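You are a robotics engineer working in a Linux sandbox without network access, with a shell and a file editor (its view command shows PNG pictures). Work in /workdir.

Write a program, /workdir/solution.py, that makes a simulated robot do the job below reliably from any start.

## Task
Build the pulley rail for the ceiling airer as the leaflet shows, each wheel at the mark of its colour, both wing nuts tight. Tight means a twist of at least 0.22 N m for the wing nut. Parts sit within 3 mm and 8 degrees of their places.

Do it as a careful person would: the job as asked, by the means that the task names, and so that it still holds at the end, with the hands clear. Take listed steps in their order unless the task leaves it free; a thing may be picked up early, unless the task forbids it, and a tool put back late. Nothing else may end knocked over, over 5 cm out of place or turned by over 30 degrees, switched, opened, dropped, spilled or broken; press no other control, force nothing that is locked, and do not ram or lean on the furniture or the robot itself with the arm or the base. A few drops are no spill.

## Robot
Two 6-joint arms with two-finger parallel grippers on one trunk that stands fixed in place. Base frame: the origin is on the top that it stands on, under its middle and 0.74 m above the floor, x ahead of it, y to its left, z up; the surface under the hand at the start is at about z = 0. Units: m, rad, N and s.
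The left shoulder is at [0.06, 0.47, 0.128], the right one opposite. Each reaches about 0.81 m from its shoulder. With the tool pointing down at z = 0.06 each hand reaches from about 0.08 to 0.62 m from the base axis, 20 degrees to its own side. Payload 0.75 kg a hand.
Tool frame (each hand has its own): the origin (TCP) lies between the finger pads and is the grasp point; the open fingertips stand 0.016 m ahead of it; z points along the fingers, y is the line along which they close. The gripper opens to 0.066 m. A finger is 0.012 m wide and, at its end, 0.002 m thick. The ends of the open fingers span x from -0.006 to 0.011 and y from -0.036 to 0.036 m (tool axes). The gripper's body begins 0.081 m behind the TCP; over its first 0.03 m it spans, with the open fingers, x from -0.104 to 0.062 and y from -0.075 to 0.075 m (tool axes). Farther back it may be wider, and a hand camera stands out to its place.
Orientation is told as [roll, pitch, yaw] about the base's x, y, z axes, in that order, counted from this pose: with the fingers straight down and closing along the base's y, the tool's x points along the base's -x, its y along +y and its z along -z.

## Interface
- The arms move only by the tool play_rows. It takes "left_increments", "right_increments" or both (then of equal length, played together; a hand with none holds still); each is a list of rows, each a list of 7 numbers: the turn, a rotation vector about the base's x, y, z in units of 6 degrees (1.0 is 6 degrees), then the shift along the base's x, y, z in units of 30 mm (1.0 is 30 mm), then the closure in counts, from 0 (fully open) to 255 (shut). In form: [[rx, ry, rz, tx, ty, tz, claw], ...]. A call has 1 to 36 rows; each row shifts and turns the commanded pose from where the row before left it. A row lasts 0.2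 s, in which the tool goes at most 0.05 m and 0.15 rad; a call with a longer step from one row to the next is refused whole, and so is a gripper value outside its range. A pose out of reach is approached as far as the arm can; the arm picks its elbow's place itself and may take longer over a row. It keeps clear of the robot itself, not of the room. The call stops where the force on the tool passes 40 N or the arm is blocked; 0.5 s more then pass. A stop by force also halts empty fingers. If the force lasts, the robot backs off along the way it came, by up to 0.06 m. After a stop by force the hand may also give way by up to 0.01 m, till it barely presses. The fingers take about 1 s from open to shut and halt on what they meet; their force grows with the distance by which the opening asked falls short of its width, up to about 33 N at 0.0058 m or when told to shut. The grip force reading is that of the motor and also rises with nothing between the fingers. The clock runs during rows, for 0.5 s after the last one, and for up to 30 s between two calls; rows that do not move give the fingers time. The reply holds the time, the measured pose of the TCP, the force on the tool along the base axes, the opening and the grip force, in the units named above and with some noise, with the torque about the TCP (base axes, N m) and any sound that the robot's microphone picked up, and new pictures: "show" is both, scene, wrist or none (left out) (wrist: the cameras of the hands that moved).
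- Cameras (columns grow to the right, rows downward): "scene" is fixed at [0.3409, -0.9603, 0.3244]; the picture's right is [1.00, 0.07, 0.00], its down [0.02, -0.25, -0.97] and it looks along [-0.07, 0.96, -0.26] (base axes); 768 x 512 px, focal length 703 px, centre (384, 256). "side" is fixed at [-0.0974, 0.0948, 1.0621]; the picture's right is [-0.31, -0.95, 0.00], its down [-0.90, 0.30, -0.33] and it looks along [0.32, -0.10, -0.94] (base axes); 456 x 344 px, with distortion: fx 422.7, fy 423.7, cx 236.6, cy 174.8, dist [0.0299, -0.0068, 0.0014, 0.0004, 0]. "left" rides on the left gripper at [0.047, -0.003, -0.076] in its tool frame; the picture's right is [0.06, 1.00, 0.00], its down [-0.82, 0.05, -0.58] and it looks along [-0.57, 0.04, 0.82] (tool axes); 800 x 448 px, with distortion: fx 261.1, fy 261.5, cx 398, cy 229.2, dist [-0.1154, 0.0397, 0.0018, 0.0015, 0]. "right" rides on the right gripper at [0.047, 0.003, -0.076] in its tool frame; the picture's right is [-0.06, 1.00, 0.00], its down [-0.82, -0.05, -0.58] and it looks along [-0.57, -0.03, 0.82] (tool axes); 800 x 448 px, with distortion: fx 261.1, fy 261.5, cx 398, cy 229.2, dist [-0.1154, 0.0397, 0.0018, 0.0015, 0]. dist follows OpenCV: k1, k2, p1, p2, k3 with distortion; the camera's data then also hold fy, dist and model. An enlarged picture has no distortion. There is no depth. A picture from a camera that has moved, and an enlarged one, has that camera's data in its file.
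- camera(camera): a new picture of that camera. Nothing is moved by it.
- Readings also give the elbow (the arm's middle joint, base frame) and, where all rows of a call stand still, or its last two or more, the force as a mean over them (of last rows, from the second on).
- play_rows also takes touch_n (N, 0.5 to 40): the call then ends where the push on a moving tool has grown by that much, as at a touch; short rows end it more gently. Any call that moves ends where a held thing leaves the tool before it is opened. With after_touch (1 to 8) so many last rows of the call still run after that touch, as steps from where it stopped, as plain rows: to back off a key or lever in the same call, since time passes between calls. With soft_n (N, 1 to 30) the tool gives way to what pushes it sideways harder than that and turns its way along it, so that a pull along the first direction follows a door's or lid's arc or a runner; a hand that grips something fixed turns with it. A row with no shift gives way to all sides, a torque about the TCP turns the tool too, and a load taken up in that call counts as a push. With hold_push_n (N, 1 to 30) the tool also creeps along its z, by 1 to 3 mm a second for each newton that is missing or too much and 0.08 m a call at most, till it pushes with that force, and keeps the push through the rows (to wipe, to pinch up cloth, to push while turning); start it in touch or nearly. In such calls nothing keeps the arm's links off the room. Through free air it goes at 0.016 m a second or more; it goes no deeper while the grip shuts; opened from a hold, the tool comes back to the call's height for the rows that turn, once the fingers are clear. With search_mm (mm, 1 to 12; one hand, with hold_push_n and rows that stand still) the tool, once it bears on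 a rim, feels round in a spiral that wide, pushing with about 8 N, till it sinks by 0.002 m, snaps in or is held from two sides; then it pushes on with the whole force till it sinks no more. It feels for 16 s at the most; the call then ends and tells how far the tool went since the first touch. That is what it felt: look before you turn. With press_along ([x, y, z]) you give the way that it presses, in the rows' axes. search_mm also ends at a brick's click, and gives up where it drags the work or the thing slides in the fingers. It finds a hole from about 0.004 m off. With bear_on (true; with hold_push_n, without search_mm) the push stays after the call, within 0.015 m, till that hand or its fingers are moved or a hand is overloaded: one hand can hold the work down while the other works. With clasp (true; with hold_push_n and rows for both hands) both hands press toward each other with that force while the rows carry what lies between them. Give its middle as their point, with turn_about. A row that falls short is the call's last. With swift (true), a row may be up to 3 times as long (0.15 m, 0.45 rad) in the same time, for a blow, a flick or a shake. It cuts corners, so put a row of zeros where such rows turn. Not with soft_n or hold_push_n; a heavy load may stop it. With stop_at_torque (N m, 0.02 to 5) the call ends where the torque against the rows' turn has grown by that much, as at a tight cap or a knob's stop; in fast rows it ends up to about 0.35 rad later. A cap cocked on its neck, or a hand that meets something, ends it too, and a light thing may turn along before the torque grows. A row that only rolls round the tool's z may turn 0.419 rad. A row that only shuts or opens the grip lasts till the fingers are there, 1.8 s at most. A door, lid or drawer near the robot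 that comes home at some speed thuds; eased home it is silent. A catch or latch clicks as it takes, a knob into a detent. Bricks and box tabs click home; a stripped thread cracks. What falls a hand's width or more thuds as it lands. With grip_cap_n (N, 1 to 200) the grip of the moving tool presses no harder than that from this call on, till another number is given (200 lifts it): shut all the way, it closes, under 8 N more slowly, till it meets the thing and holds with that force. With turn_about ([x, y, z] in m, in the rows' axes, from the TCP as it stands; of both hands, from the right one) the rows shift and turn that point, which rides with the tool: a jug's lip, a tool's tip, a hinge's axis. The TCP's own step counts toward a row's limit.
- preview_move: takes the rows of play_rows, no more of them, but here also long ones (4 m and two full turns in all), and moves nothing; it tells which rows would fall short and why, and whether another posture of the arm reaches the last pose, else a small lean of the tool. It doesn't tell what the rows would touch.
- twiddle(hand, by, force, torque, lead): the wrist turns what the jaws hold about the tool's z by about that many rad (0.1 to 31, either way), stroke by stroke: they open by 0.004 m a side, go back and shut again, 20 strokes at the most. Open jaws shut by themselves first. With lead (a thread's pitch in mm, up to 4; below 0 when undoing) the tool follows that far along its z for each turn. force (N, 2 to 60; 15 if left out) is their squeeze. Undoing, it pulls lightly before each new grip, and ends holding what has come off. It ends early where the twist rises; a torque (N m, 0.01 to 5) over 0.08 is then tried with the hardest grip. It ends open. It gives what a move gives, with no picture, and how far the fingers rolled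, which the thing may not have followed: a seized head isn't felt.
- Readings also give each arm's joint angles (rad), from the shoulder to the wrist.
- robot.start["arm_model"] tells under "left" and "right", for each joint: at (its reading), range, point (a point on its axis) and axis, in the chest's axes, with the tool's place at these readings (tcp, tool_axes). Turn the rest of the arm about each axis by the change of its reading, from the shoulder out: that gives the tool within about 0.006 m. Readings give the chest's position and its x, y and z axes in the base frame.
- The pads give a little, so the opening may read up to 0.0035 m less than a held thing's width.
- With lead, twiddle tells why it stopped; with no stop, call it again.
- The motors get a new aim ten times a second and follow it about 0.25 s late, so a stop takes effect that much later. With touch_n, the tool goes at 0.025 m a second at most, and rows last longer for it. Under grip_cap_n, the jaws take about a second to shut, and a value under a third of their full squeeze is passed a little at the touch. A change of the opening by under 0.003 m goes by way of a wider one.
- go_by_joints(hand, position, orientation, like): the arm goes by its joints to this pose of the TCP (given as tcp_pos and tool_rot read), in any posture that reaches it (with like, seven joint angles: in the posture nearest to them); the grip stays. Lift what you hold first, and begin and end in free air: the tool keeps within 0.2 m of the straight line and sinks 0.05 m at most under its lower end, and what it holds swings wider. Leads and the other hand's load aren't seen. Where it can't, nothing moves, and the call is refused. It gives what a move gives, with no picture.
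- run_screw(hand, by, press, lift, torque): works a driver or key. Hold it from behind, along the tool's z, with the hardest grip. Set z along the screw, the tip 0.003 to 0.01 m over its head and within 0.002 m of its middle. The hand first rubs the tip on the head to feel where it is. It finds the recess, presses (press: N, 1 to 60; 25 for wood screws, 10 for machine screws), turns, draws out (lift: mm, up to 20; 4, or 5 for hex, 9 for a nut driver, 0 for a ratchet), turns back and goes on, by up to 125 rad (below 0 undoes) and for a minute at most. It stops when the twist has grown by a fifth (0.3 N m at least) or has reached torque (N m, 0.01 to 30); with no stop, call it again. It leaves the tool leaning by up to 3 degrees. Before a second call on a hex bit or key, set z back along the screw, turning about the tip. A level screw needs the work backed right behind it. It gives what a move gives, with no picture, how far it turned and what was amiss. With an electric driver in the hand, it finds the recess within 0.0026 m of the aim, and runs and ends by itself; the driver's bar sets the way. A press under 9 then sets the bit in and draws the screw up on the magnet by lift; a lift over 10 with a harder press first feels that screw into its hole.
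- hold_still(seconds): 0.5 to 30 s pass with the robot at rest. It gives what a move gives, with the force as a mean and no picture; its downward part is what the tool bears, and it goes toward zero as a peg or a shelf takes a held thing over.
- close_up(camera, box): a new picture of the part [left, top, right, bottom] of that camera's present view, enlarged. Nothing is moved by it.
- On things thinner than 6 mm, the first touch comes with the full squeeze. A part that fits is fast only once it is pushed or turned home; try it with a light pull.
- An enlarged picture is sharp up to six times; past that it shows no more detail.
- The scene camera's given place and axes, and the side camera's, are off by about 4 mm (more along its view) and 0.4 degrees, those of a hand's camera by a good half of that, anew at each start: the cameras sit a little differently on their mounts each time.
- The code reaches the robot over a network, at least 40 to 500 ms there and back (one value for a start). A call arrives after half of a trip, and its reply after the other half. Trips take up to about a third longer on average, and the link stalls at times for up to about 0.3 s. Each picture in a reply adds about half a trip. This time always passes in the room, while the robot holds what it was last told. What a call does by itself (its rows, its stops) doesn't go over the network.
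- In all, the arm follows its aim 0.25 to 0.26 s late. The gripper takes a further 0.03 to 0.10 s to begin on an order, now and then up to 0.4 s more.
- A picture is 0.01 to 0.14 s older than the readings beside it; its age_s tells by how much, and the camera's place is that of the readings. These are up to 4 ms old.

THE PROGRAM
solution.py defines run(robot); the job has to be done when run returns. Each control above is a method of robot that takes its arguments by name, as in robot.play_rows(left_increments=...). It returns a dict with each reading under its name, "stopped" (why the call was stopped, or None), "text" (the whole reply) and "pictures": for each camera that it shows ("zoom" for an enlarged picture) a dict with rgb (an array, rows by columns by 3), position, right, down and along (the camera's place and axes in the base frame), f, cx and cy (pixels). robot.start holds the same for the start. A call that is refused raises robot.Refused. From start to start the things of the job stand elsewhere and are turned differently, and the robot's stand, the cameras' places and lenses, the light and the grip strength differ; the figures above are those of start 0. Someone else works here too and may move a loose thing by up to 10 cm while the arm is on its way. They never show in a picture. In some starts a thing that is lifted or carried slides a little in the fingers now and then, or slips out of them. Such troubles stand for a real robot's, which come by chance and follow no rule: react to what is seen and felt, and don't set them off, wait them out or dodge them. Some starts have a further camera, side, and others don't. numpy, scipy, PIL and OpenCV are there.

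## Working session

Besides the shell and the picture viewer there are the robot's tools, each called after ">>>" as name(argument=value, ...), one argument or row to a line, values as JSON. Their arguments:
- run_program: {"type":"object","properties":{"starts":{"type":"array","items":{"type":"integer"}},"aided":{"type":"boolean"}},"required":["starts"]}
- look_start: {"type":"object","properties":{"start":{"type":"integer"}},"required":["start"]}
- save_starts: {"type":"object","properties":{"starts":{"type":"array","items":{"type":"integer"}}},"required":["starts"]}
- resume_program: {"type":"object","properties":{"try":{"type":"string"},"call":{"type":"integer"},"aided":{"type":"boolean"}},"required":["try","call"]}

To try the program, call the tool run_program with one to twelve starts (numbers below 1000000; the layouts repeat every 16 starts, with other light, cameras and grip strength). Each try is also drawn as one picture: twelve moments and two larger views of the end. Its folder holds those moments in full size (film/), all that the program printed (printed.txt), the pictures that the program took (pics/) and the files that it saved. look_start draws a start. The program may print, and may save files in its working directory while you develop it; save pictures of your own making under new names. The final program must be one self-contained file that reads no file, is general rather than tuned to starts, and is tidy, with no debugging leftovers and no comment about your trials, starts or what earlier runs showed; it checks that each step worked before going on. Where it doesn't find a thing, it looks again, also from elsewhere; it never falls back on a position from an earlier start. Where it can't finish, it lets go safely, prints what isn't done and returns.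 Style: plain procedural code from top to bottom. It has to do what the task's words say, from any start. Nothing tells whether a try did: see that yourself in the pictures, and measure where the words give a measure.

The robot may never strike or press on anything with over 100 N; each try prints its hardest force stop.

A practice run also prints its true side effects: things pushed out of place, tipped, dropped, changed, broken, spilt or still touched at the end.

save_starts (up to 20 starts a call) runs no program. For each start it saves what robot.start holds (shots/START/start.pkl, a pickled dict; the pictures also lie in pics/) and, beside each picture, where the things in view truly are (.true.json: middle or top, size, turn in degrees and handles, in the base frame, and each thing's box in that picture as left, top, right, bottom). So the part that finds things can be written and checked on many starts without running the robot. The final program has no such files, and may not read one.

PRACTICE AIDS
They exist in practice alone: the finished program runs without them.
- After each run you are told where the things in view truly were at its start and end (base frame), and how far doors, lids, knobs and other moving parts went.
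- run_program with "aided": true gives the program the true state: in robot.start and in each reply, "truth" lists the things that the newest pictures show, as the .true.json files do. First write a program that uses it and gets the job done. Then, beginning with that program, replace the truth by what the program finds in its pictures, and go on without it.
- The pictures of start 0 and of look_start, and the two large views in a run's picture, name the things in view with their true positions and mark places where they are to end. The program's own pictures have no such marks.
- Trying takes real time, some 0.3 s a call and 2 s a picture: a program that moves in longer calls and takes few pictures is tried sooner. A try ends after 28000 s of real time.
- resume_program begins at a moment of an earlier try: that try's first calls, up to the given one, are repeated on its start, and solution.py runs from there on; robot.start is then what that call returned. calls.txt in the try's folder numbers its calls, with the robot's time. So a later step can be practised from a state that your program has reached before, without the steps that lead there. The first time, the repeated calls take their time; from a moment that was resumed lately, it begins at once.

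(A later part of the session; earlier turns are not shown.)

View /workdir/tmp/m1.png

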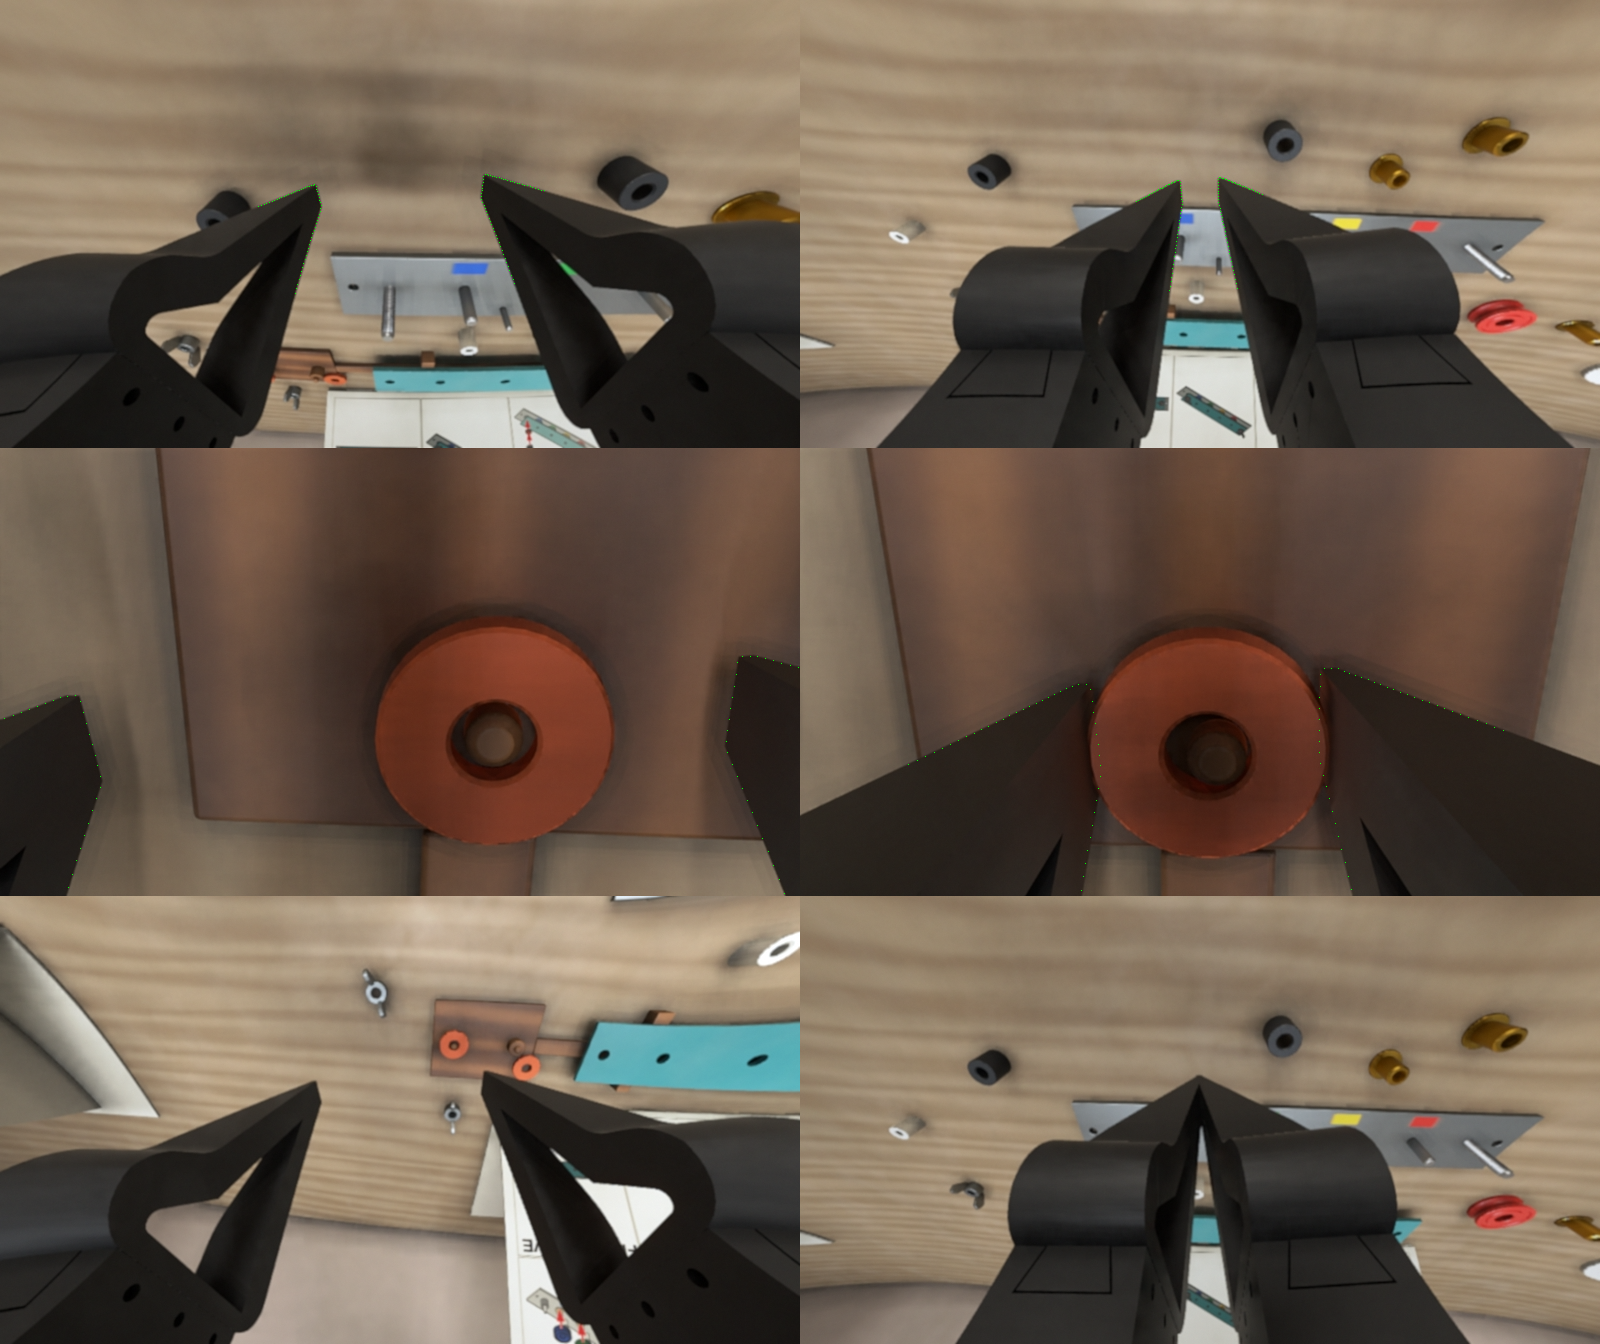

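```bash
cd /workdir; ls -la . src runs; cat src/a_head.py src/b_geom.py
```

```text
.:
total 104
drwxr-xr-x  8 agent agent 4096 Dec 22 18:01 .
drwxr-xr-x 22 root  root  4096 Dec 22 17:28 ..
-rw-r--r--  1 agent agent 2374 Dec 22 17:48 base.py
-rw-r--r--  1 agent agent 1394 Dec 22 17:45 dev.py
-rw-r--r--  1 agent agent 1662 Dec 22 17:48 exp.py
-rw-r--r--  1 agent agent 2350 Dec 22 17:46 fit0.py
-rw-r--r--  1 agent agent  697 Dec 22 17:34 lay.py
-rw-r--r--  1 agent agent  716 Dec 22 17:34 mont.py
drwxr-xr-x  2 agent agent 4096 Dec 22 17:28 pics
drwxr-xr-x  7 agent agent 4096 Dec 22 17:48 runs
drwxr-xr-x 18 agent agent 4096 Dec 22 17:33 shots
-rw-r--r--  1 agent agent 4036 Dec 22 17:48 solution.py
drwxr-xr-x  2 agent agent 4096 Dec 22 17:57 src
drwxr-xr-x  3 agent agent 4096 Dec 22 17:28 start0
-rw-r--r--  1 agent agent  468 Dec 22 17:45 t1.py
-rw-r--r--  1 agent agent 4408 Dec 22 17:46 t2.py
-rw-r--r--  1 agent agent  953 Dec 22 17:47 t3.py
-rw-r--r--  1 agent agent 4330 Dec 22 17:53 t4.py
-rw-r--r--  1 agent agent 4454 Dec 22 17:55 t5.py
-rw-r--r--  1 agent agent 2984 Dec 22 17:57 t6.py
-rw-r--r--  1 agent agent 1993 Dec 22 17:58 t7.py
-rw-r--r--  1 agent agent 1753 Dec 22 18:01 t8.py
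drwxr-xr-x  2 agent agent 4096 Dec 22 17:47 tmp

runs:
total 28
drwxr-xr-x 7 agent agent 4096 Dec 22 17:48 .
drwxr-xr-x 8 agent agent 4096 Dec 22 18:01 ..
drwxr-xr-x 4 agent agent 4096 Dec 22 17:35 002_start1
drwxr-xr-x 4 agent agent 4096 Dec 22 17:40 003_start1
drwxr-xr-x 4 agent agent 4096 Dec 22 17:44 004_start1
drwxr-xr-x 4 agent agent 4096 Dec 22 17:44 004_start17
drwxr-xr-x 4 agent agent 4096 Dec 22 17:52 005_start1

src:
total 28
drwxr-xr-x 2 agent agent 4096 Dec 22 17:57 .
drwxr-xr-x 8 agent agent 4096 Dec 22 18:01 ..
-rw-r--r-- 1 agent agent  919 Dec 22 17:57 a_head.py
-rw-r--r-- 1 agent agent 2094 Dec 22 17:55 b_geom.py
-rw-r--r-- 1 agent agent 7949 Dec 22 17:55 d_fit.py
-rw-r--r-- 1 agent agent 3504 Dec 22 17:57 e_shapes.py
"""Builds the pulley rail of the ceiling airer."""
import cv2
import numpy as np
from scipy.spatial.transform import Rotation

cv2.setNumThreads(1)

# The rail's own frame: x along it, the marks on the -y side, origin on the table under its middle.
RAIL_TOP, STUD_TOP, AXLE_TOP, PIN_TOP = 0.005, 0.0408, 0.0286, 0.0207
STUDS = [(-0.144, 0.0), (0.144, 0.0)]
AXLES = [(-0.096, 0.0), (-0.032, 0.0), (0.032, 0.0), (0.096, 0.0)]
PINS = [(-0.064, 0.021), (0.0, 0.021), (0.064, 0.021)]
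PLATE_THICK, PLATE_HOLE = 0.004, 0.0047
PARTS = {
    'spacer': dict(radius=0.010, height=0.018, bore=0.00435, chamfer=0.0008),
    'roller': dict(radius=0.007, height=0.017, bore=0.00285, chamfer=0.0008),
    'bush': dict(radius=0.007, height=0.018, bore=0.0043),
    'wheel': dict(radius=0.022, height=0.014, bore=0.0073, chamfer=0.0008),
    'washer': dict(radius=0.012, height=0.004, bore=0.00435, chamfer=0.00055),
}
FAINT_EDGE = 0.12

# ---------------------------------------------------------------- poses and cameras

def pose(turn=(0, 0, 0), shift=(0, 0, 0)):
    T = np.eye(4)
    T[:3, :3] = Rotation.from_rotvec(np.asarray(turn, float)).as_matrix()
    T[:3, 3] = shift
    return T


def inv(T):
    out = np.eye(4)
    out[:3, :3] = T[:3, :3].T
    out[:3, 3] = -T[:3, :3].T @ T[:3, 3]
    return out


def apply(T, points):
    return np.asarray(points, float) @ T[:3, :3].T + T[:3, 3]


def rotvec(T):
    return Rotation.from_matrix(T[:3, :3]).as_rotvec()


def step_between(A, B):
    """Turn and shift, in A's axes, that lead from pose A to pose B."""
    D = inv(A) @ B
    return np.r_[rotvec(D), D[:3, 3]]


def stepped(T, x):
    return T @ pose(x[:3], x[3:6])


def wrap(angle, period=2 * np.pi):
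    return (angle + period / 2) % period - period / 2


def camera_pose(pic):
    u, _, v = np.linalg.svd(np.array([pic['right'], pic['down'], pic['along']], float).T)
    T = pose(shift=pic['position'])
    T[:3, :3] = u @ v
    return T


def distort(pic, x, y):
    k1, k2, p1, p2, k3 = pic['dist']
    r = x * x + y * y
    s = 1 + r * (k1 + r * (k2 + r * k3))
    return x * s + 2 * p1 * x * y + p2 * (r + 2 * x * x), y * s + p1 * (r + 2 * y * y) + 2 * p2 * x * y


def project(pic, points):
    """Pixel places of points given in the camera's axes."""
    z = np.maximum(points[..., 2], 1e-3)
    x, y = np.clip(points[..., 0] / z, -4, 4), np.clip(points[..., 1] / z, -4, 4)
    if 'dist' in pic:
        x, y = distort(pic, x, y)
    return np.stack([pic['f'] * x + pic['cx'] - 0.5, pic.get('fy', pic['f']) * y + pic['cy'] - 0.5], -1)


def rays(pic, pixels):
    """Directions, in the camera's axes, that pixels look along."""
    pixels = np.asarray(pixels, float)
    xd = (pixels[..., 0] + 0.5 - pic['cx']) / pic['f']
    yd = (pixels[..., 1] + 0.5 - pic['cy']) / pic.get('fy', pic['f'])
    x, y = xd, yd
    if 'dist' in pic:
        for _ in range(25):
            u, v = distort(pic, x, y)
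            x, y = x + 0.6 * (xd - u), y + 0.6 * (yd - v)
    return np.stack([x, y, np.ones_like(x)], -1)
```

```bash
cd /workdir; cat src/d_fit.py src/e_shapes.py
```

```text
# ---------------------------------------------------------------- fitting outlines to pictures
# An outline is an array of edge samples: point (3), direction of the edge (3), weight.

def line(a, b, n, weight=1.0):
    a, b = np.array(a, float), np.array(b, float)
    along = (np.arange(n)[:, None] + 0.5) / n
    return np.c_[a + (b - a) * along, np.tile((b - a) / np.linalg.norm(b - a), (n, 1)), np.full(n, weight)]


def arc(centre, radius, n, middle=0.0, half=np.pi, weight=1.0):
    a = middle + half * (2 * (np.arange(n) + 0.5) / n - 1)
    c, s, zero = np.cos(a), np.sin(a), np.zeros(n)
    return np.c_[np.add(centre, radius * np.c_[c, s, zero]), -s, c, zero, zero + weight]


def flanks(x, y, radius, z0, z1, eye, n, weight=1.0):
    """The two straight silhouette lines of an upright cylinder."""
    toward = np.arctan2(eye[1] - y, eye[0] - x)
    half = np.arccos(radius / max(np.hypot(eye[0] - x, eye[1] - y), radius))
    feet = [(x + radius * np.cos(a), y + radius * np.sin(a)) for a in (toward - half, toward + half)]
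    return np.vstack([line((*foot, z0), (*foot, z1), n, weight) for foot in feet])


def unhidden(samples, eye, cylinders):
    """The samples that no upright cylinder (x, y, radius, z0, z1) hides from the eye."""
    keep = np.ones(len(samples), bool)
    d = eye - samples[:, :3]
    flat = np.maximum((d[:, :2] ** 2).sum(1), 1e-12)
    for x, y, radius, z0, z1 in cylinders:
        t0, t1 = (np.clip((z - samples[:, 2]) / np.maximum(d[:, 2], 1e-6), 0, 1) for z in (z0, z1))
        q = samples[:, :2] - (x, y)
        t = np.clip(-(q * d[:, :2]).sum(1) / flat, t0, t1)
        keep &= (t1 <= t0 + 1e-4) | (np.linalg.norm(q + t[:, None] * d[:, :2], axis=1) > radius)
    return samples[keep]


def softened(pic):
    """Brightness and two colour differences, on a scale where grain is about even."""
    if 'soft' not in pic:
        root = np.sqrt(pic['rgb'].astype(np.float32) + 4)
        mix = np.array([[1 / 3, 1 / 3, 1 / 3], [0.9, 0, -0.9], [-0.5, 1, -0.5]], np.float32)
        pic['soft'] = cv2.GaussianBlur(cv2.transform(root, mix), (0, 0), 0.7 if 'dist' in pic else 1.0)
    return pic['soft']


def in_picture(pic, T, samples, blind):
    """The samples that are in sight, with their pixel places and edge normals."""
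    points = apply(T, samples[:, :3])
    uv = project(pic, points)
    rows, cols = pic['rgb'].shape[:2]
    ok = (points[:, 2] > 0.02) & (uv.min(1) > 3) & (uv[:, 0] < cols - 4) & (uv[:, 1] < rows - 4)
    if blind is not None:
        ok[ok] = ~blind[uv[ok, 1].round().astype(int), uv[ok, 0].round().astype(int)]
    samples, uv = samples[ok], uv[ok]
    t = project(pic, apply(T, samples[:, :3] + 1e-5 * samples[:, 3:6])) - uv
    t /= np.linalg.norm(t, axis=1)[:, None] + 1e-12
    return samples, uv, np.c_[-t[:, 1], t[:, 0]]


def nearest_edges(pic, uv, normals, reach):
    """For each sample, how far along its normal the likeliest edge lies, and that edge's strength."""
    s = np.arange(-np.ceil(reach) - 1, np.ceil(reach) + 1.01, 0.5)
    profile = 0
    for aside in (-1.5, 0, 1.5):
        q = (uv + aside * normals[:, ::-1] * (1, -1))[:, None] + s[None, :, None] * normals[:, None]
        q = q.astype(np.float32)
        profile = profile + cv2.remap(softened(pic), q[..., 0], q[..., 1], cv2.INTER_LINEAR,
                                      borderMode=cv2.BORDER_REPLICATE) / 3
    slope = np.linalg.norm(profile[:, 2:] - profile[:, :-2], axis=2)
    left, mid, right = slope[:, :-2], slope[:, 1:-1], slope[:, 2:]
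    s = s[2:-2]
    merit = ((mid >= left) & (mid > right)) * mid ** 0.7 * np.exp(-0.5 * (s / (0.8 * reach)) ** 2)
    i, k = np.arange(len(uv)), merit.argmax(1)
    a, b, c = left[i, k], mid[i, k], right[i, k]
    offset = s[k] + np.clip(0.25 * (a - c) / np.minimum(a - 2 * b + c, -1e-9), -0.5, 0.5)
    return offset, np.where(merit[i, k] > 0, b, 0.0)


def refine(pic, outline, T, prior, sigma, reaches, blind=None):
    """Pulls a pose (thing in camera) onto the picture's edges.

    Returns the pose, the share of the outline that lies on edges, and the fit's information matrix."""
    information, share = np.zeros((6, 6)), 0.0
    spring = np.diag(1 / np.asarray(sigma, float) ** 2)
    for reach in reaches:
        samples, uv, normals = in_picture(pic, T, outline(inv(T)[:3, 3]), blind)
        if len(samples) < 12:
            return T, 0.0, np.zeros((6, 6))
        offset, strength = nearest_edges(pic, uv, normals, reach)
        J = np.stack([((project(pic, apply(stepped(T, d), samples[:, :3])) - uv) * normals).sum(1) * 1e6
                      for d in np.eye(6) * 1e-6], 1)
        trust = samples[:, 6] * strength ** 2 / (strength ** 2 + FAINT_EDGE ** 2)
        scale = max(reach / 3, 0.6)
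        x = np.zeros(6)
        for _ in range(4):
            w = trust / (1 + ((offset - J @ x) / scale) ** 2) / (2 * scale) ** 2
            information = J.T @ (w[:, None] * J)
            x = np.linalg.solve(information + spring, J.T @ (w * offset) - spring @ step_between(prior, T))
        T = stepped(T, x)
        share = (trust * np.exp(-0.5 * ((offset - J @ x) / 0.9) ** 2)).sum() / samples[:, 6].sum()
    return T, share, information


def edge_maps(pic, shrink):
    """Edge strength in eight directions, on a coarser grid."""
    if ('maps', shrink) not in pic:
        small = cv2.resize(softened(pic), None, fx=1 / shrink, fy=1 / shrink, interpolation=cv2.INTER_AREA)
        gx, gy = (cv2.Sobel(small, cv2.CV_32F, a, b) / 8 for a, b in ((1, 0), (0, 1)))
        xx, xy, yy = (gx * gx).sum(2), (gx * gy).sum(2), (gy * gy).sum(2)
        strength = np.sqrt(xx + yy)
        strength /= strength + 0.25
        angle = np.arctan2(2 * xy, xx - yy)
        maps = [strength * np.maximum(np.cos(angle - k * np.pi / 4), 0) ** 2 for k in range(8)]
        pic['maps', shrink] = [cv2.GaussianBlur(m.astype(np.float32), (0, 0), 0.7) for m in maps]
    return pic['maps', shrink]


def best_shifts(pic, outline, guesses, span, blind=None, keep=3):
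    """Slides each guessed pose up to span (m) across the view and returns the best matches."""
    found = []
    for T in guesses:
        samples, uv, normals = in_picture(pic, T, outline(inv(T)[:3, 3]), blind)
        if len(samples) < 12:
            continue
        middle = apply(T, samples[:, :3]).mean(0)
        shrink = 1 if pic['f'] / middle[2] < 3000 else 2 if pic['f'] / middle[2] < 9000 else 3
        n = int(span * pic['f'] / middle[2] / shrink) + 2
        maps = [cv2.copyMakeBorder(m, n, n + 1, n, n + 1, cv2.BORDER_CONSTANT) for m in edge_maps(pic, shrink)]
        bins = np.round(np.arctan2(normals[:, 1], normals[:, 0]) / (np.pi / 8)).astype(int) % 8
        cells = np.round((uv + 0.5) / shrink - 0.5).astype(int)
        score = np.zeros((2 * n + 1, 2 * n + 1), np.float32)
        for (u, v), k, w in zip(cells, bins, samples[:, 6].astype(np.float32)):
            score += w * maps[k][v:v + 2 * n + 1, u:u + 2 * n + 1]
        v, u = np.unravel_index(score.argmax(), score.shape)
        moved = rays(pic, project(pic, middle) + shrink * np.array([u - n, v - n])) * middle[2]
        found.append((score.max() / samples[:, 6].sum(), pose(shift=moved - middle) @ T))
    return [T for _, T in sorted(found, key=lambda item: -item[0])[:keep]]


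def locate(pic, outline, guess, sigma, span, depth, blind=None, turns=((0, 0, 0),)):
    """Finds a thing within span (m) across and depth (m) along the line of sight from a guess."""
    sight = guess[:3, 3] / np.linalg.norm(guess[:3, 3])
    count = int(np.ceil(depth / (0.025 * np.linalg.norm(guess[:3, 3]))))
    guesses = [pose(shift=sight * d) @ guess @ pose(turn)
               for d in np.linspace(-depth, depth, 2 * count + 1) for turn in turns]
    best = (guess, 0.0, np.zeros((6, 6)))
    for T in best_shifts(pic, outline, guesses, span, blind):
        fit = refine(pic, outline, T, guess, sigma, (5, 4, 3, 2, 2), blind)
        if fit[1] > best[1]:
            best = fit
    return best

# ---------------------------------------------------------------- what the parts look like
# Each outline is given in the part's own frame: origin under its middle, z up.

def round_outline(kind, eye):
    """Edges of a spacer, roller, washer, bush or wheel as seen from the eye."""
    part = PARTS[kind]
    R, H, bore = part['radius'], part['height'], part['bore']
    near = np.arctan2(eye[1], eye[0])
    far = near + np.pi
    if kind == 'bush':
        return np.vstack([
            arc((0, 0, H - 0.001), R, 20, far, 1.0), arc((0, 0, 0.0004), 0.011, 28, near, 1.5),
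            flanks(0, 0, R, 0.008, H - 0.001, eye, 5, 0.6), arc((0, 0, H - 0.001), R, 12, near, 1.2, 0.6),
            arc((0, 0, H), R - 0.001, 24, weight=0.3), arc((0, 0, H), bore, 32, weight=0.6),
            arc((0, 0, 0.002), R, 12, near, 1.2, 0.6)])
    edges = [arc((0, 0, H - 0.0004), R, 26, far, 1.45), arc((0, 0, 0.0004), R, 24, near, 1.25),
             arc((0, 0, H), R - 0.0004, 16, near, 1.2, 0.4),
             arc((0, 0, H - part['chamfer']), bore, 24, weight=0.5),
             arc((0, 0, H), bore + part['chamfer'], 24, weight=0.4)]
    if kind == 'wheel':
        edges += [arc((0, 0, H), 0.019, 16, near, 1.45, 0.5), arc((0, 0, H), 0.013, 16, far, 1.45, 0.5)]
    elif kind != 'washer':
        edges += [flanks(0, 0, R, 0.001, H - 0.001, eye, 8)]
    return np.vstack(edges)


def slab_outline(length, width, z, eye, counts):
    """The four upper edges of a flat bar; an edge whose side face shows is a less sure one."""
    edges = []
    for s in (1, -1):
        edges.append(line((0.002 - length / 2, s * width / 2, z), (length / 2 - 0.002, s * width / 2, z), counts[0],
                          0.5 if s * eye[1] > width / 2 else 1.0))
        edges.append(line((s * length / 2, 0.002 - width / 2, z), (s * length / 2, width / 2 - 0.002, z), counts[1],
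                          0.5 if s * eye[0] > length / 2 else 1.0))
    return edges


def rail_outline(eye, fitted=()):
    """Edges of the rail with the parts (kind, x, y, z) that sit on it."""
    edges = slab_outline(0.36, 0.06, RAIL_TOP, eye, (90, 16))
    edges += [arc((s * 0.169, 0, RAIL_TOP), 0.003, 10) for s in (1, -1)]
    for x, _ in AXLES:
        edges += [line((x - 0.009, y, RAIL_TOP), (x + 0.009, y, RAIL_TOP), 8) for y in (-0.027, -0.017)]
        edges += [line((x + s, -0.025, RAIL_TOP), (x + s, -0.019, RAIL_TOP), 5) for s in (-0.011, 0.011)]
    solids = []
    for places, radius, top in ((STUDS, 0.0039, STUD_TOP), (AXLES, 0.004, AXLE_TOP), (PINS, 0.0025, PIN_TOP)):
        for x, y in places:
            edges += [flanks(x, y, radius, RAIL_TOP + 0.002, top - 0.003, eye, 6, 0.7),
                      arc((x, y, top - 0.0008), radius, 8, np.arctan2(y - eye[1], x - eye[0]), 1.2, 0.7)]
            solids.append((x, y, radius - 0.0002, RAIL_TOP, top - 0.001))
    for kind, x, y, z in fitted:
        if kind == 'plate':
            continue
        part = PARTS[kind]
        if kind != 'nut':
            edges.append(round_outline(kind, eye - (x, y, z))[::2] + (x, y, z, 0, 0, 0, 0))
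        solids.append((x, y, part['radius'] - 0.0012, z + 0.001, z + part['height'] - 0.0012))
        if kind == 'bush':
            solids.append((x, y, 0.0105, z, z + 0.002))
    return unhidden(np.vstack(edges), eye, solids)


def plate_outline(eye):
    edges = slab_outline(0.32, 0.052, PLATE_THICK, eye, (80, 16))
    edges += [arc((x, 0, PLATE_THICK), PLATE_HOLE, 16) for x, _ in STUDS + AXLES]
    return np.vstack(edges)
```

```bash
cd /workdir; cat base.py exp.py dev.py mont.py lay.py t7.py
```

```text
import numpy as np, cv2, pickle, time
from scipy.spatial.transform import Rotation as Rot
R0=np.diag([-1.,1.,-1.])
def rotm(rpy): return Rot.from_euler('xyz',rpy).as_matrix()@R0
LOG=[]
def slim(r):
    o={}
    for k,v in r.items():
        if k=='pictures': o[k]={c:{a:b for a,b in p.items() if a!='rgb'} for c,p in v.items()}
        else: o[k]=v
    return o
class Rec:
    def __init__(s,robot): s.r=robot; s.start=robot.start; s.Refused=robot.Refused; s.last=robot.start; LOG.append(('start',{},slim(robot.start),0)); s.n=0
    def __getattr__(s,name):
        f=getattr(s.r,name)
        def g(**k):
            t=time.time(); r=f(**k); s.n+=1
            LOG.append((name,k,slim(r),time.time()-t))
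            if 'left_tcp_pos' in r: s.last=r
            pickle.dump(LOG,open('log.pkl','wb'))
            return r
        return g
def pose(r,h): return np.array(r[h+'_tcp_pos']),rotm(r[h+'_tool_rot'])
CL={'left':0,'right':0}
def rows_for(dp,dr,n,claw): return [[*(dr/np.radians(6)/n),*(dp/0.03/n),claw]]*n
def go(robot,targets,rest=0,speed=0.03,**k):
    d={}
    n=1
    for h,(p,rpy) in targets.items():
        p0,R=pose(robot.last,h)
        dp=np.array(p)-p0; dr=Rot.from_matrix(rotm(rpy)@R.T).as_rotvec()
        d[h]=(dp,dr); n=max(n,int(np.ceil(np.linalg.norm(dp)/speed)),int(np.ceil(np.linalg.norm(dr)/0.12)))
    a={h+'_increments':rows_for(dp,dr,n,CL[h])+[[0]*6+[CL[h]]]*rest for h,(dp,dr) in d.items()}
    r=robot.play_rows(**a,**k)
    if r['stopped']: print('STOP',r['stopped'])
    return r
def zoom(robot,cam,u,v,z):
    w,hh=800/z/2,448/z/2
    u=np.clip(u,w,800-w);v=np.clip(v,hh,448-hh)
    return robot.close_up(camera=cam,box=[int(u-w),int(v-hh),int(u+w),int(v+hh)])
def proj(p,P):
    Rm=np.array([p['right'],p['down'],p['along']]); P=Rm@(np.array(P)-p['position'])
    x=P[0]/P[2]; y=P[1]/P[2]
    if 'dist' in p:
        k1,k2,p1,p2,k3=p['dist']; r=x*x+y*y; s=1+r*(k1+r*k2); x,y=x*s,y*s
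    return p['f']*x+p['cx'],p['f']*y+p['cy']
def szoom(robot,P,z):
    u,v=proj(robot.start['pictures']['scene'],P); w,hh=384/z,256/z
    u=np.clip(u,w,768-w);v=np.clip(v,hh,512-hh)
    return robot.close_up(camera='scene',box=[int(u-w),int(v-hh),int(u+w),int(v+hh)])
def grip(robot,h,c,**k):
    CL[h]=c
    r=robot.play_rows(**{h+'_increments':[[0]*6+[c]]},**k); print(h,c,r[h+'_finger_gap'],r[h+'_grasp_force'],r[h+'_tcp_pos'],r['stopped']); return r
def run(robot):
    robot=Rec(robot)
    def side(h,P,yaw,z=4,back=0.085,zz=0.03):
        q=(P[0]-back*np.cos(yaw),P[1]-back*np.sin(yaw))
        go(robot,{h:((*q,0.10),(0,0,yaw))})
        r=go(robot,{h:((*q,zz),(0,0,yaw))},rest=2,show='wrist')
        u,v=proj(r['pictures'][h],P); zoom(robot,h,u,v,z)
        go(robot,{h:((*q,0.10),(0,0,yaw))})
    def top(h,P,yaw,zg,z=5,take=True):
        go(robot,{h:((*P[:2],0.10),(0,0,yaw))})
        r=go(robot,{h:((*P[:2],zg),(0,0,yaw))},rest=2,show='wrist')
        zoom(robot,h,398,180,z)
        if take:
            grip(robot,h,255,grip_cap_n=15)
            zoom(robot,h,398,180,z)
            go(robot,{h:((*P[:2],zg+0.025),(0,0,yaw))},show='wrist')
            zoom(robot,h,398,180,z)
            szoom(robot,(*P[:2],0.04),6)
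            go(robot,{h:((*P[:2],zg),(0,0,yaw))})
            grip(robot,h,0)
        go(robot,{h:((*P[:2],0.10),(0,0,yaw))})
    side('left',(0.211,0.19,0.007),-0.3,3.5)
    top('left',(0.214,0.19,0.007),0,0.022,3)
    side('left',(0.21,0.057,0.009),-1.0,5)
    top('left',(0.213,0.057,0.009),0,0.025)
    go(robot,{'left':((0.2,0.25,0.2),(0,0,0))})
    side('right',(0.238,-0.278,0.009),0,5)
    top('right',(0.238,-0.281,0.009),0,0.022)
    side('right',(0.298,-0.393,0.009),0.3,5)
    top('right',(0.298,-0.394,0.009),0,0.022)
    side('right',(0.43,-0.268,0.016),0,4)
    top('right',(0.43,-0.268,0.016),1.57,0.028,4)
    go(robot,{'right':((0.40,-0.36,0.15),(0,0,0))},show='wrist')
    side('right',(0.302,-0.194,0.03),0,3.5,zz=0.04)
    side('right',(0.302,-0.13,0.02),0,3.5,zz=0.04)
    for c in(50,100,150,200,255):
        grip(robot,'right',c,show='wrist',grip_cap_n=200)
import numpy as np, cv2, json, glob, pickle, os
from scipy.spatial.transform import Rotation as Rot
from scipy.optimize import least_squares
from mont import mont
np.set_printoptions(precision=3,suppress=True,linewidth=200)
R0=np.diag([-1.,1.,-1.])
def rotm(rpy): return Rot.from_euler('xyz',rpy).as_matrix()@R0
def load(f):
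    f=f[:-4] if f.endswith('.png') else f
    p=json.load(open(f+'.json')); p['rgb']=cv2.imread(f+'.png')[:,:,::-1].copy(); return p
def campose(p):
    R=np.array([p['right'],p['down'],p['along']],float).T
    u,_,v=np.linalg.svd(R); T=np.eye(4); T[:3,:3]=u@v; T[:3,3]=p['position']; return T
def proj(p,P):
    x=P[...,0]/P[...,2]; y=P[...,1]/P[...,2]
    if 'dist' in p:
        k1,k2,p1,p2,k3=p['dist']; r=x*x+y*y; s=1+r*(k1+r*(k2+r*k3))
        x,y=x*s+2*p1*x*y+p2*(r+2*x*x), y*s+p1*(r+2*y*y)+2*p2*x*y
    return np.stack([p['f']*x+p['cx']-.5,p.get('fy',p['f'])*y+p['cy']-.5],-1)
def app(T,P): return P@T[:3,:3].T+T[:3,3]
def inv(T): return np.linalg.inv(T)
def se3(r,t):
    T=np.eye(4); T[:3,:3]=Rot.from_rotvec(r).as_matrix(); T[:3,3]=t; return T
def topview(p,T,x0,x1,y0,y1,z,res):
    # T: object->camera
    xs=np.arange(x0,x1,res); ys=np.arange(y1,y0,-res)
    X,Y=np.meshgrid(xs,ys); P=app(T,np.stack([X,Y,np.full_like(X,z)],-1))
    uv=proj(p,P).astype(np.float32); uv[P[...,2]<0.01]=-1
    return cv2.remap(p['rgb'],uv[...,0],uv[...,1],cv2.INTER_LINEAR)
import sys,cv2,numpy as np
def mont(files,cols,scale=1.0,out='tmp/m.png',labels=None,crop=None):
    ims=[cv2.imread(f) if isinstance(f,str) else f for f in files]
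    if crop: ims=[i[crop[1]:crop[3],crop[0]:crop[2]] for i in ims]
    ims=[cv2.resize(i,None,fx=scale,fy=scale,interpolation=cv2.INTER_AREA if scale<1 else cv2.INTER_CUBIC) for i in ims]
    h=max(i.shape[0] for i in ims);w=max(i.shape[1] for i in ims)
    rows=(len(ims)+cols-1)//cols
    M=np.zeros((rows*h,cols*w,3),np.uint8)
    for k,i in enumerate(ims):
        i=i.copy()
        if labels: cv2.putText(i,str(labels[k]),(4,16),0,0.5,(0,255,255),1)
        M[k//cols*h:k//cols*h+i.shape[0],k%cols*w:k%cols*w+i.shape[1]]=i
    cv2.imwrite(out,M)
import json,glob,pickle,sys
import numpy as np
for i in range(16):
    s=pickle.load(open(f'shots/{i}/start.pkl','rb'))
    th={}
    for f in glob.glob(f'shots/{i}/pics/*.true.json'):
        for t in json.load(open(f))['things']:
            th[(t['name'],tuple(t['centre']))]=t
    print(i,'L',s['left_tcp_pos'],'R',s['right_tcp_pos'],'chest',s['chest position'], 'scene',s['pictures']['scene']['position'])
    out=[]
    for k in sorted(th):
        t=th[k]
        n=t['name'].split()
        nm=n[0] if 'wheel' in n else n[-1]
        out.append(f"{nm}({t['centre'][0]:.3f},{t['centre'][1]:.3f}"+(f",{t['yaw']:.0f})" if nm in('rail','plate','nut') else ')'))
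    print('   ',' '.join(out))
from dev import *
for f in 'a_head b_geom d_fit e_shapes'.split(): exec(open(f'src/{f}.py').read())
D=pickle.load(open('tmp/D.pkl','rb'))
JI=[0,1,3,4,5,6]
def fk(am,q):
    T=np.eye(4);ax=[];pt=[]
    for j in JI:
        a=np.array(am['axis'][j]);a/=np.linalg.norm(a);p=np.array(am['point'][j])+[0,0,.128]
        ax.append(T[:3,:3]@a);pt.append(apply(T,p))
        T=T@pose(shift=p)@pose(a*(q[j]-am['at'][j]))@pose(shift=-p)
    H=pose(shift=np.array(am['tcp'])+[0,0,.128]);u,_,v=np.linalg.svd(np.array(am['tool_axes']).T);H[:3,:3]=u@v
    return T@H,np.array(ax),np.array(pt)
if __name__=='__main__':
 for st in(1,17):
  for h in('left','right'):
    d=[x for x in D if x['st']==st and x['h']==h and x['sh']>.6 and not(h=='right' and x['H'][1,3]<-.39)]
    print(st,h,'fk-vs-reading',np.abs([(fk(x['am'],x['q'])[0]-x['H'])[:3,3]*1e3 for x in d]).max(0).round(1))
    for mode in('offs','offs+base','offs+base+sag'):
        A=[];b=[]
        for x in d:
            _,ax,pt=fk(x['am'],x['q']);H=x['H'];p=H[:3,3]
            J=np.r_[ax.T,np.cross(ax,p-pt).T]
            cols=[J,np.r_[np.zeros((3,3)),H[:3,:3]],np.r_[H[:3,:3],np.zeros((3,3))]]
            if 'base' in mode: cols.append(np.r_[np.zeros((3,3)),np.eye(3)])
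            if 'sag' in mode:
                lever=np.cross(pt[4]-pt,[0,0,-1]); cols.append(J[:,[1,2]]*(ax*lever).sum(1)[[1,2]])
            A.append(np.hstack(cols)); b.append(np.r_[rotvec(x['Ht']@inv(H)),(x['Ht']-H)[:3,3]])
        A=np.array(A);b=np.array(b);w=np.array([1/.003]*3+[1/.0007]*3)
        sig=np.array([.05]*6+[.01]*3+[.005]*3+[.01]*3+[.1]*2)[:A.shape[2]]
        M=np.vstack([(A*w[:,None]).reshape(-1,A.shape[2]),np.diag(1/sig)]);y=np.r_[(b*w).ravel(),np.zeros(len(sig))]
        th=np.linalg.lstsq(M,y,rcond=None)[0];r=b-A@th
        print('  ',mode,'rms deg',np.degrees(r[:,:3].std(0)).round(2),'mm',(r[:,3:].std(0)*1e3).round(1),'dq',np.degrees(th[:6]).round(1),'tt',(th[6:9]*1e3).round(1),'tr',np.degrees(th[9:12]).round(1),(th[12:]*1e3).round(1))
```

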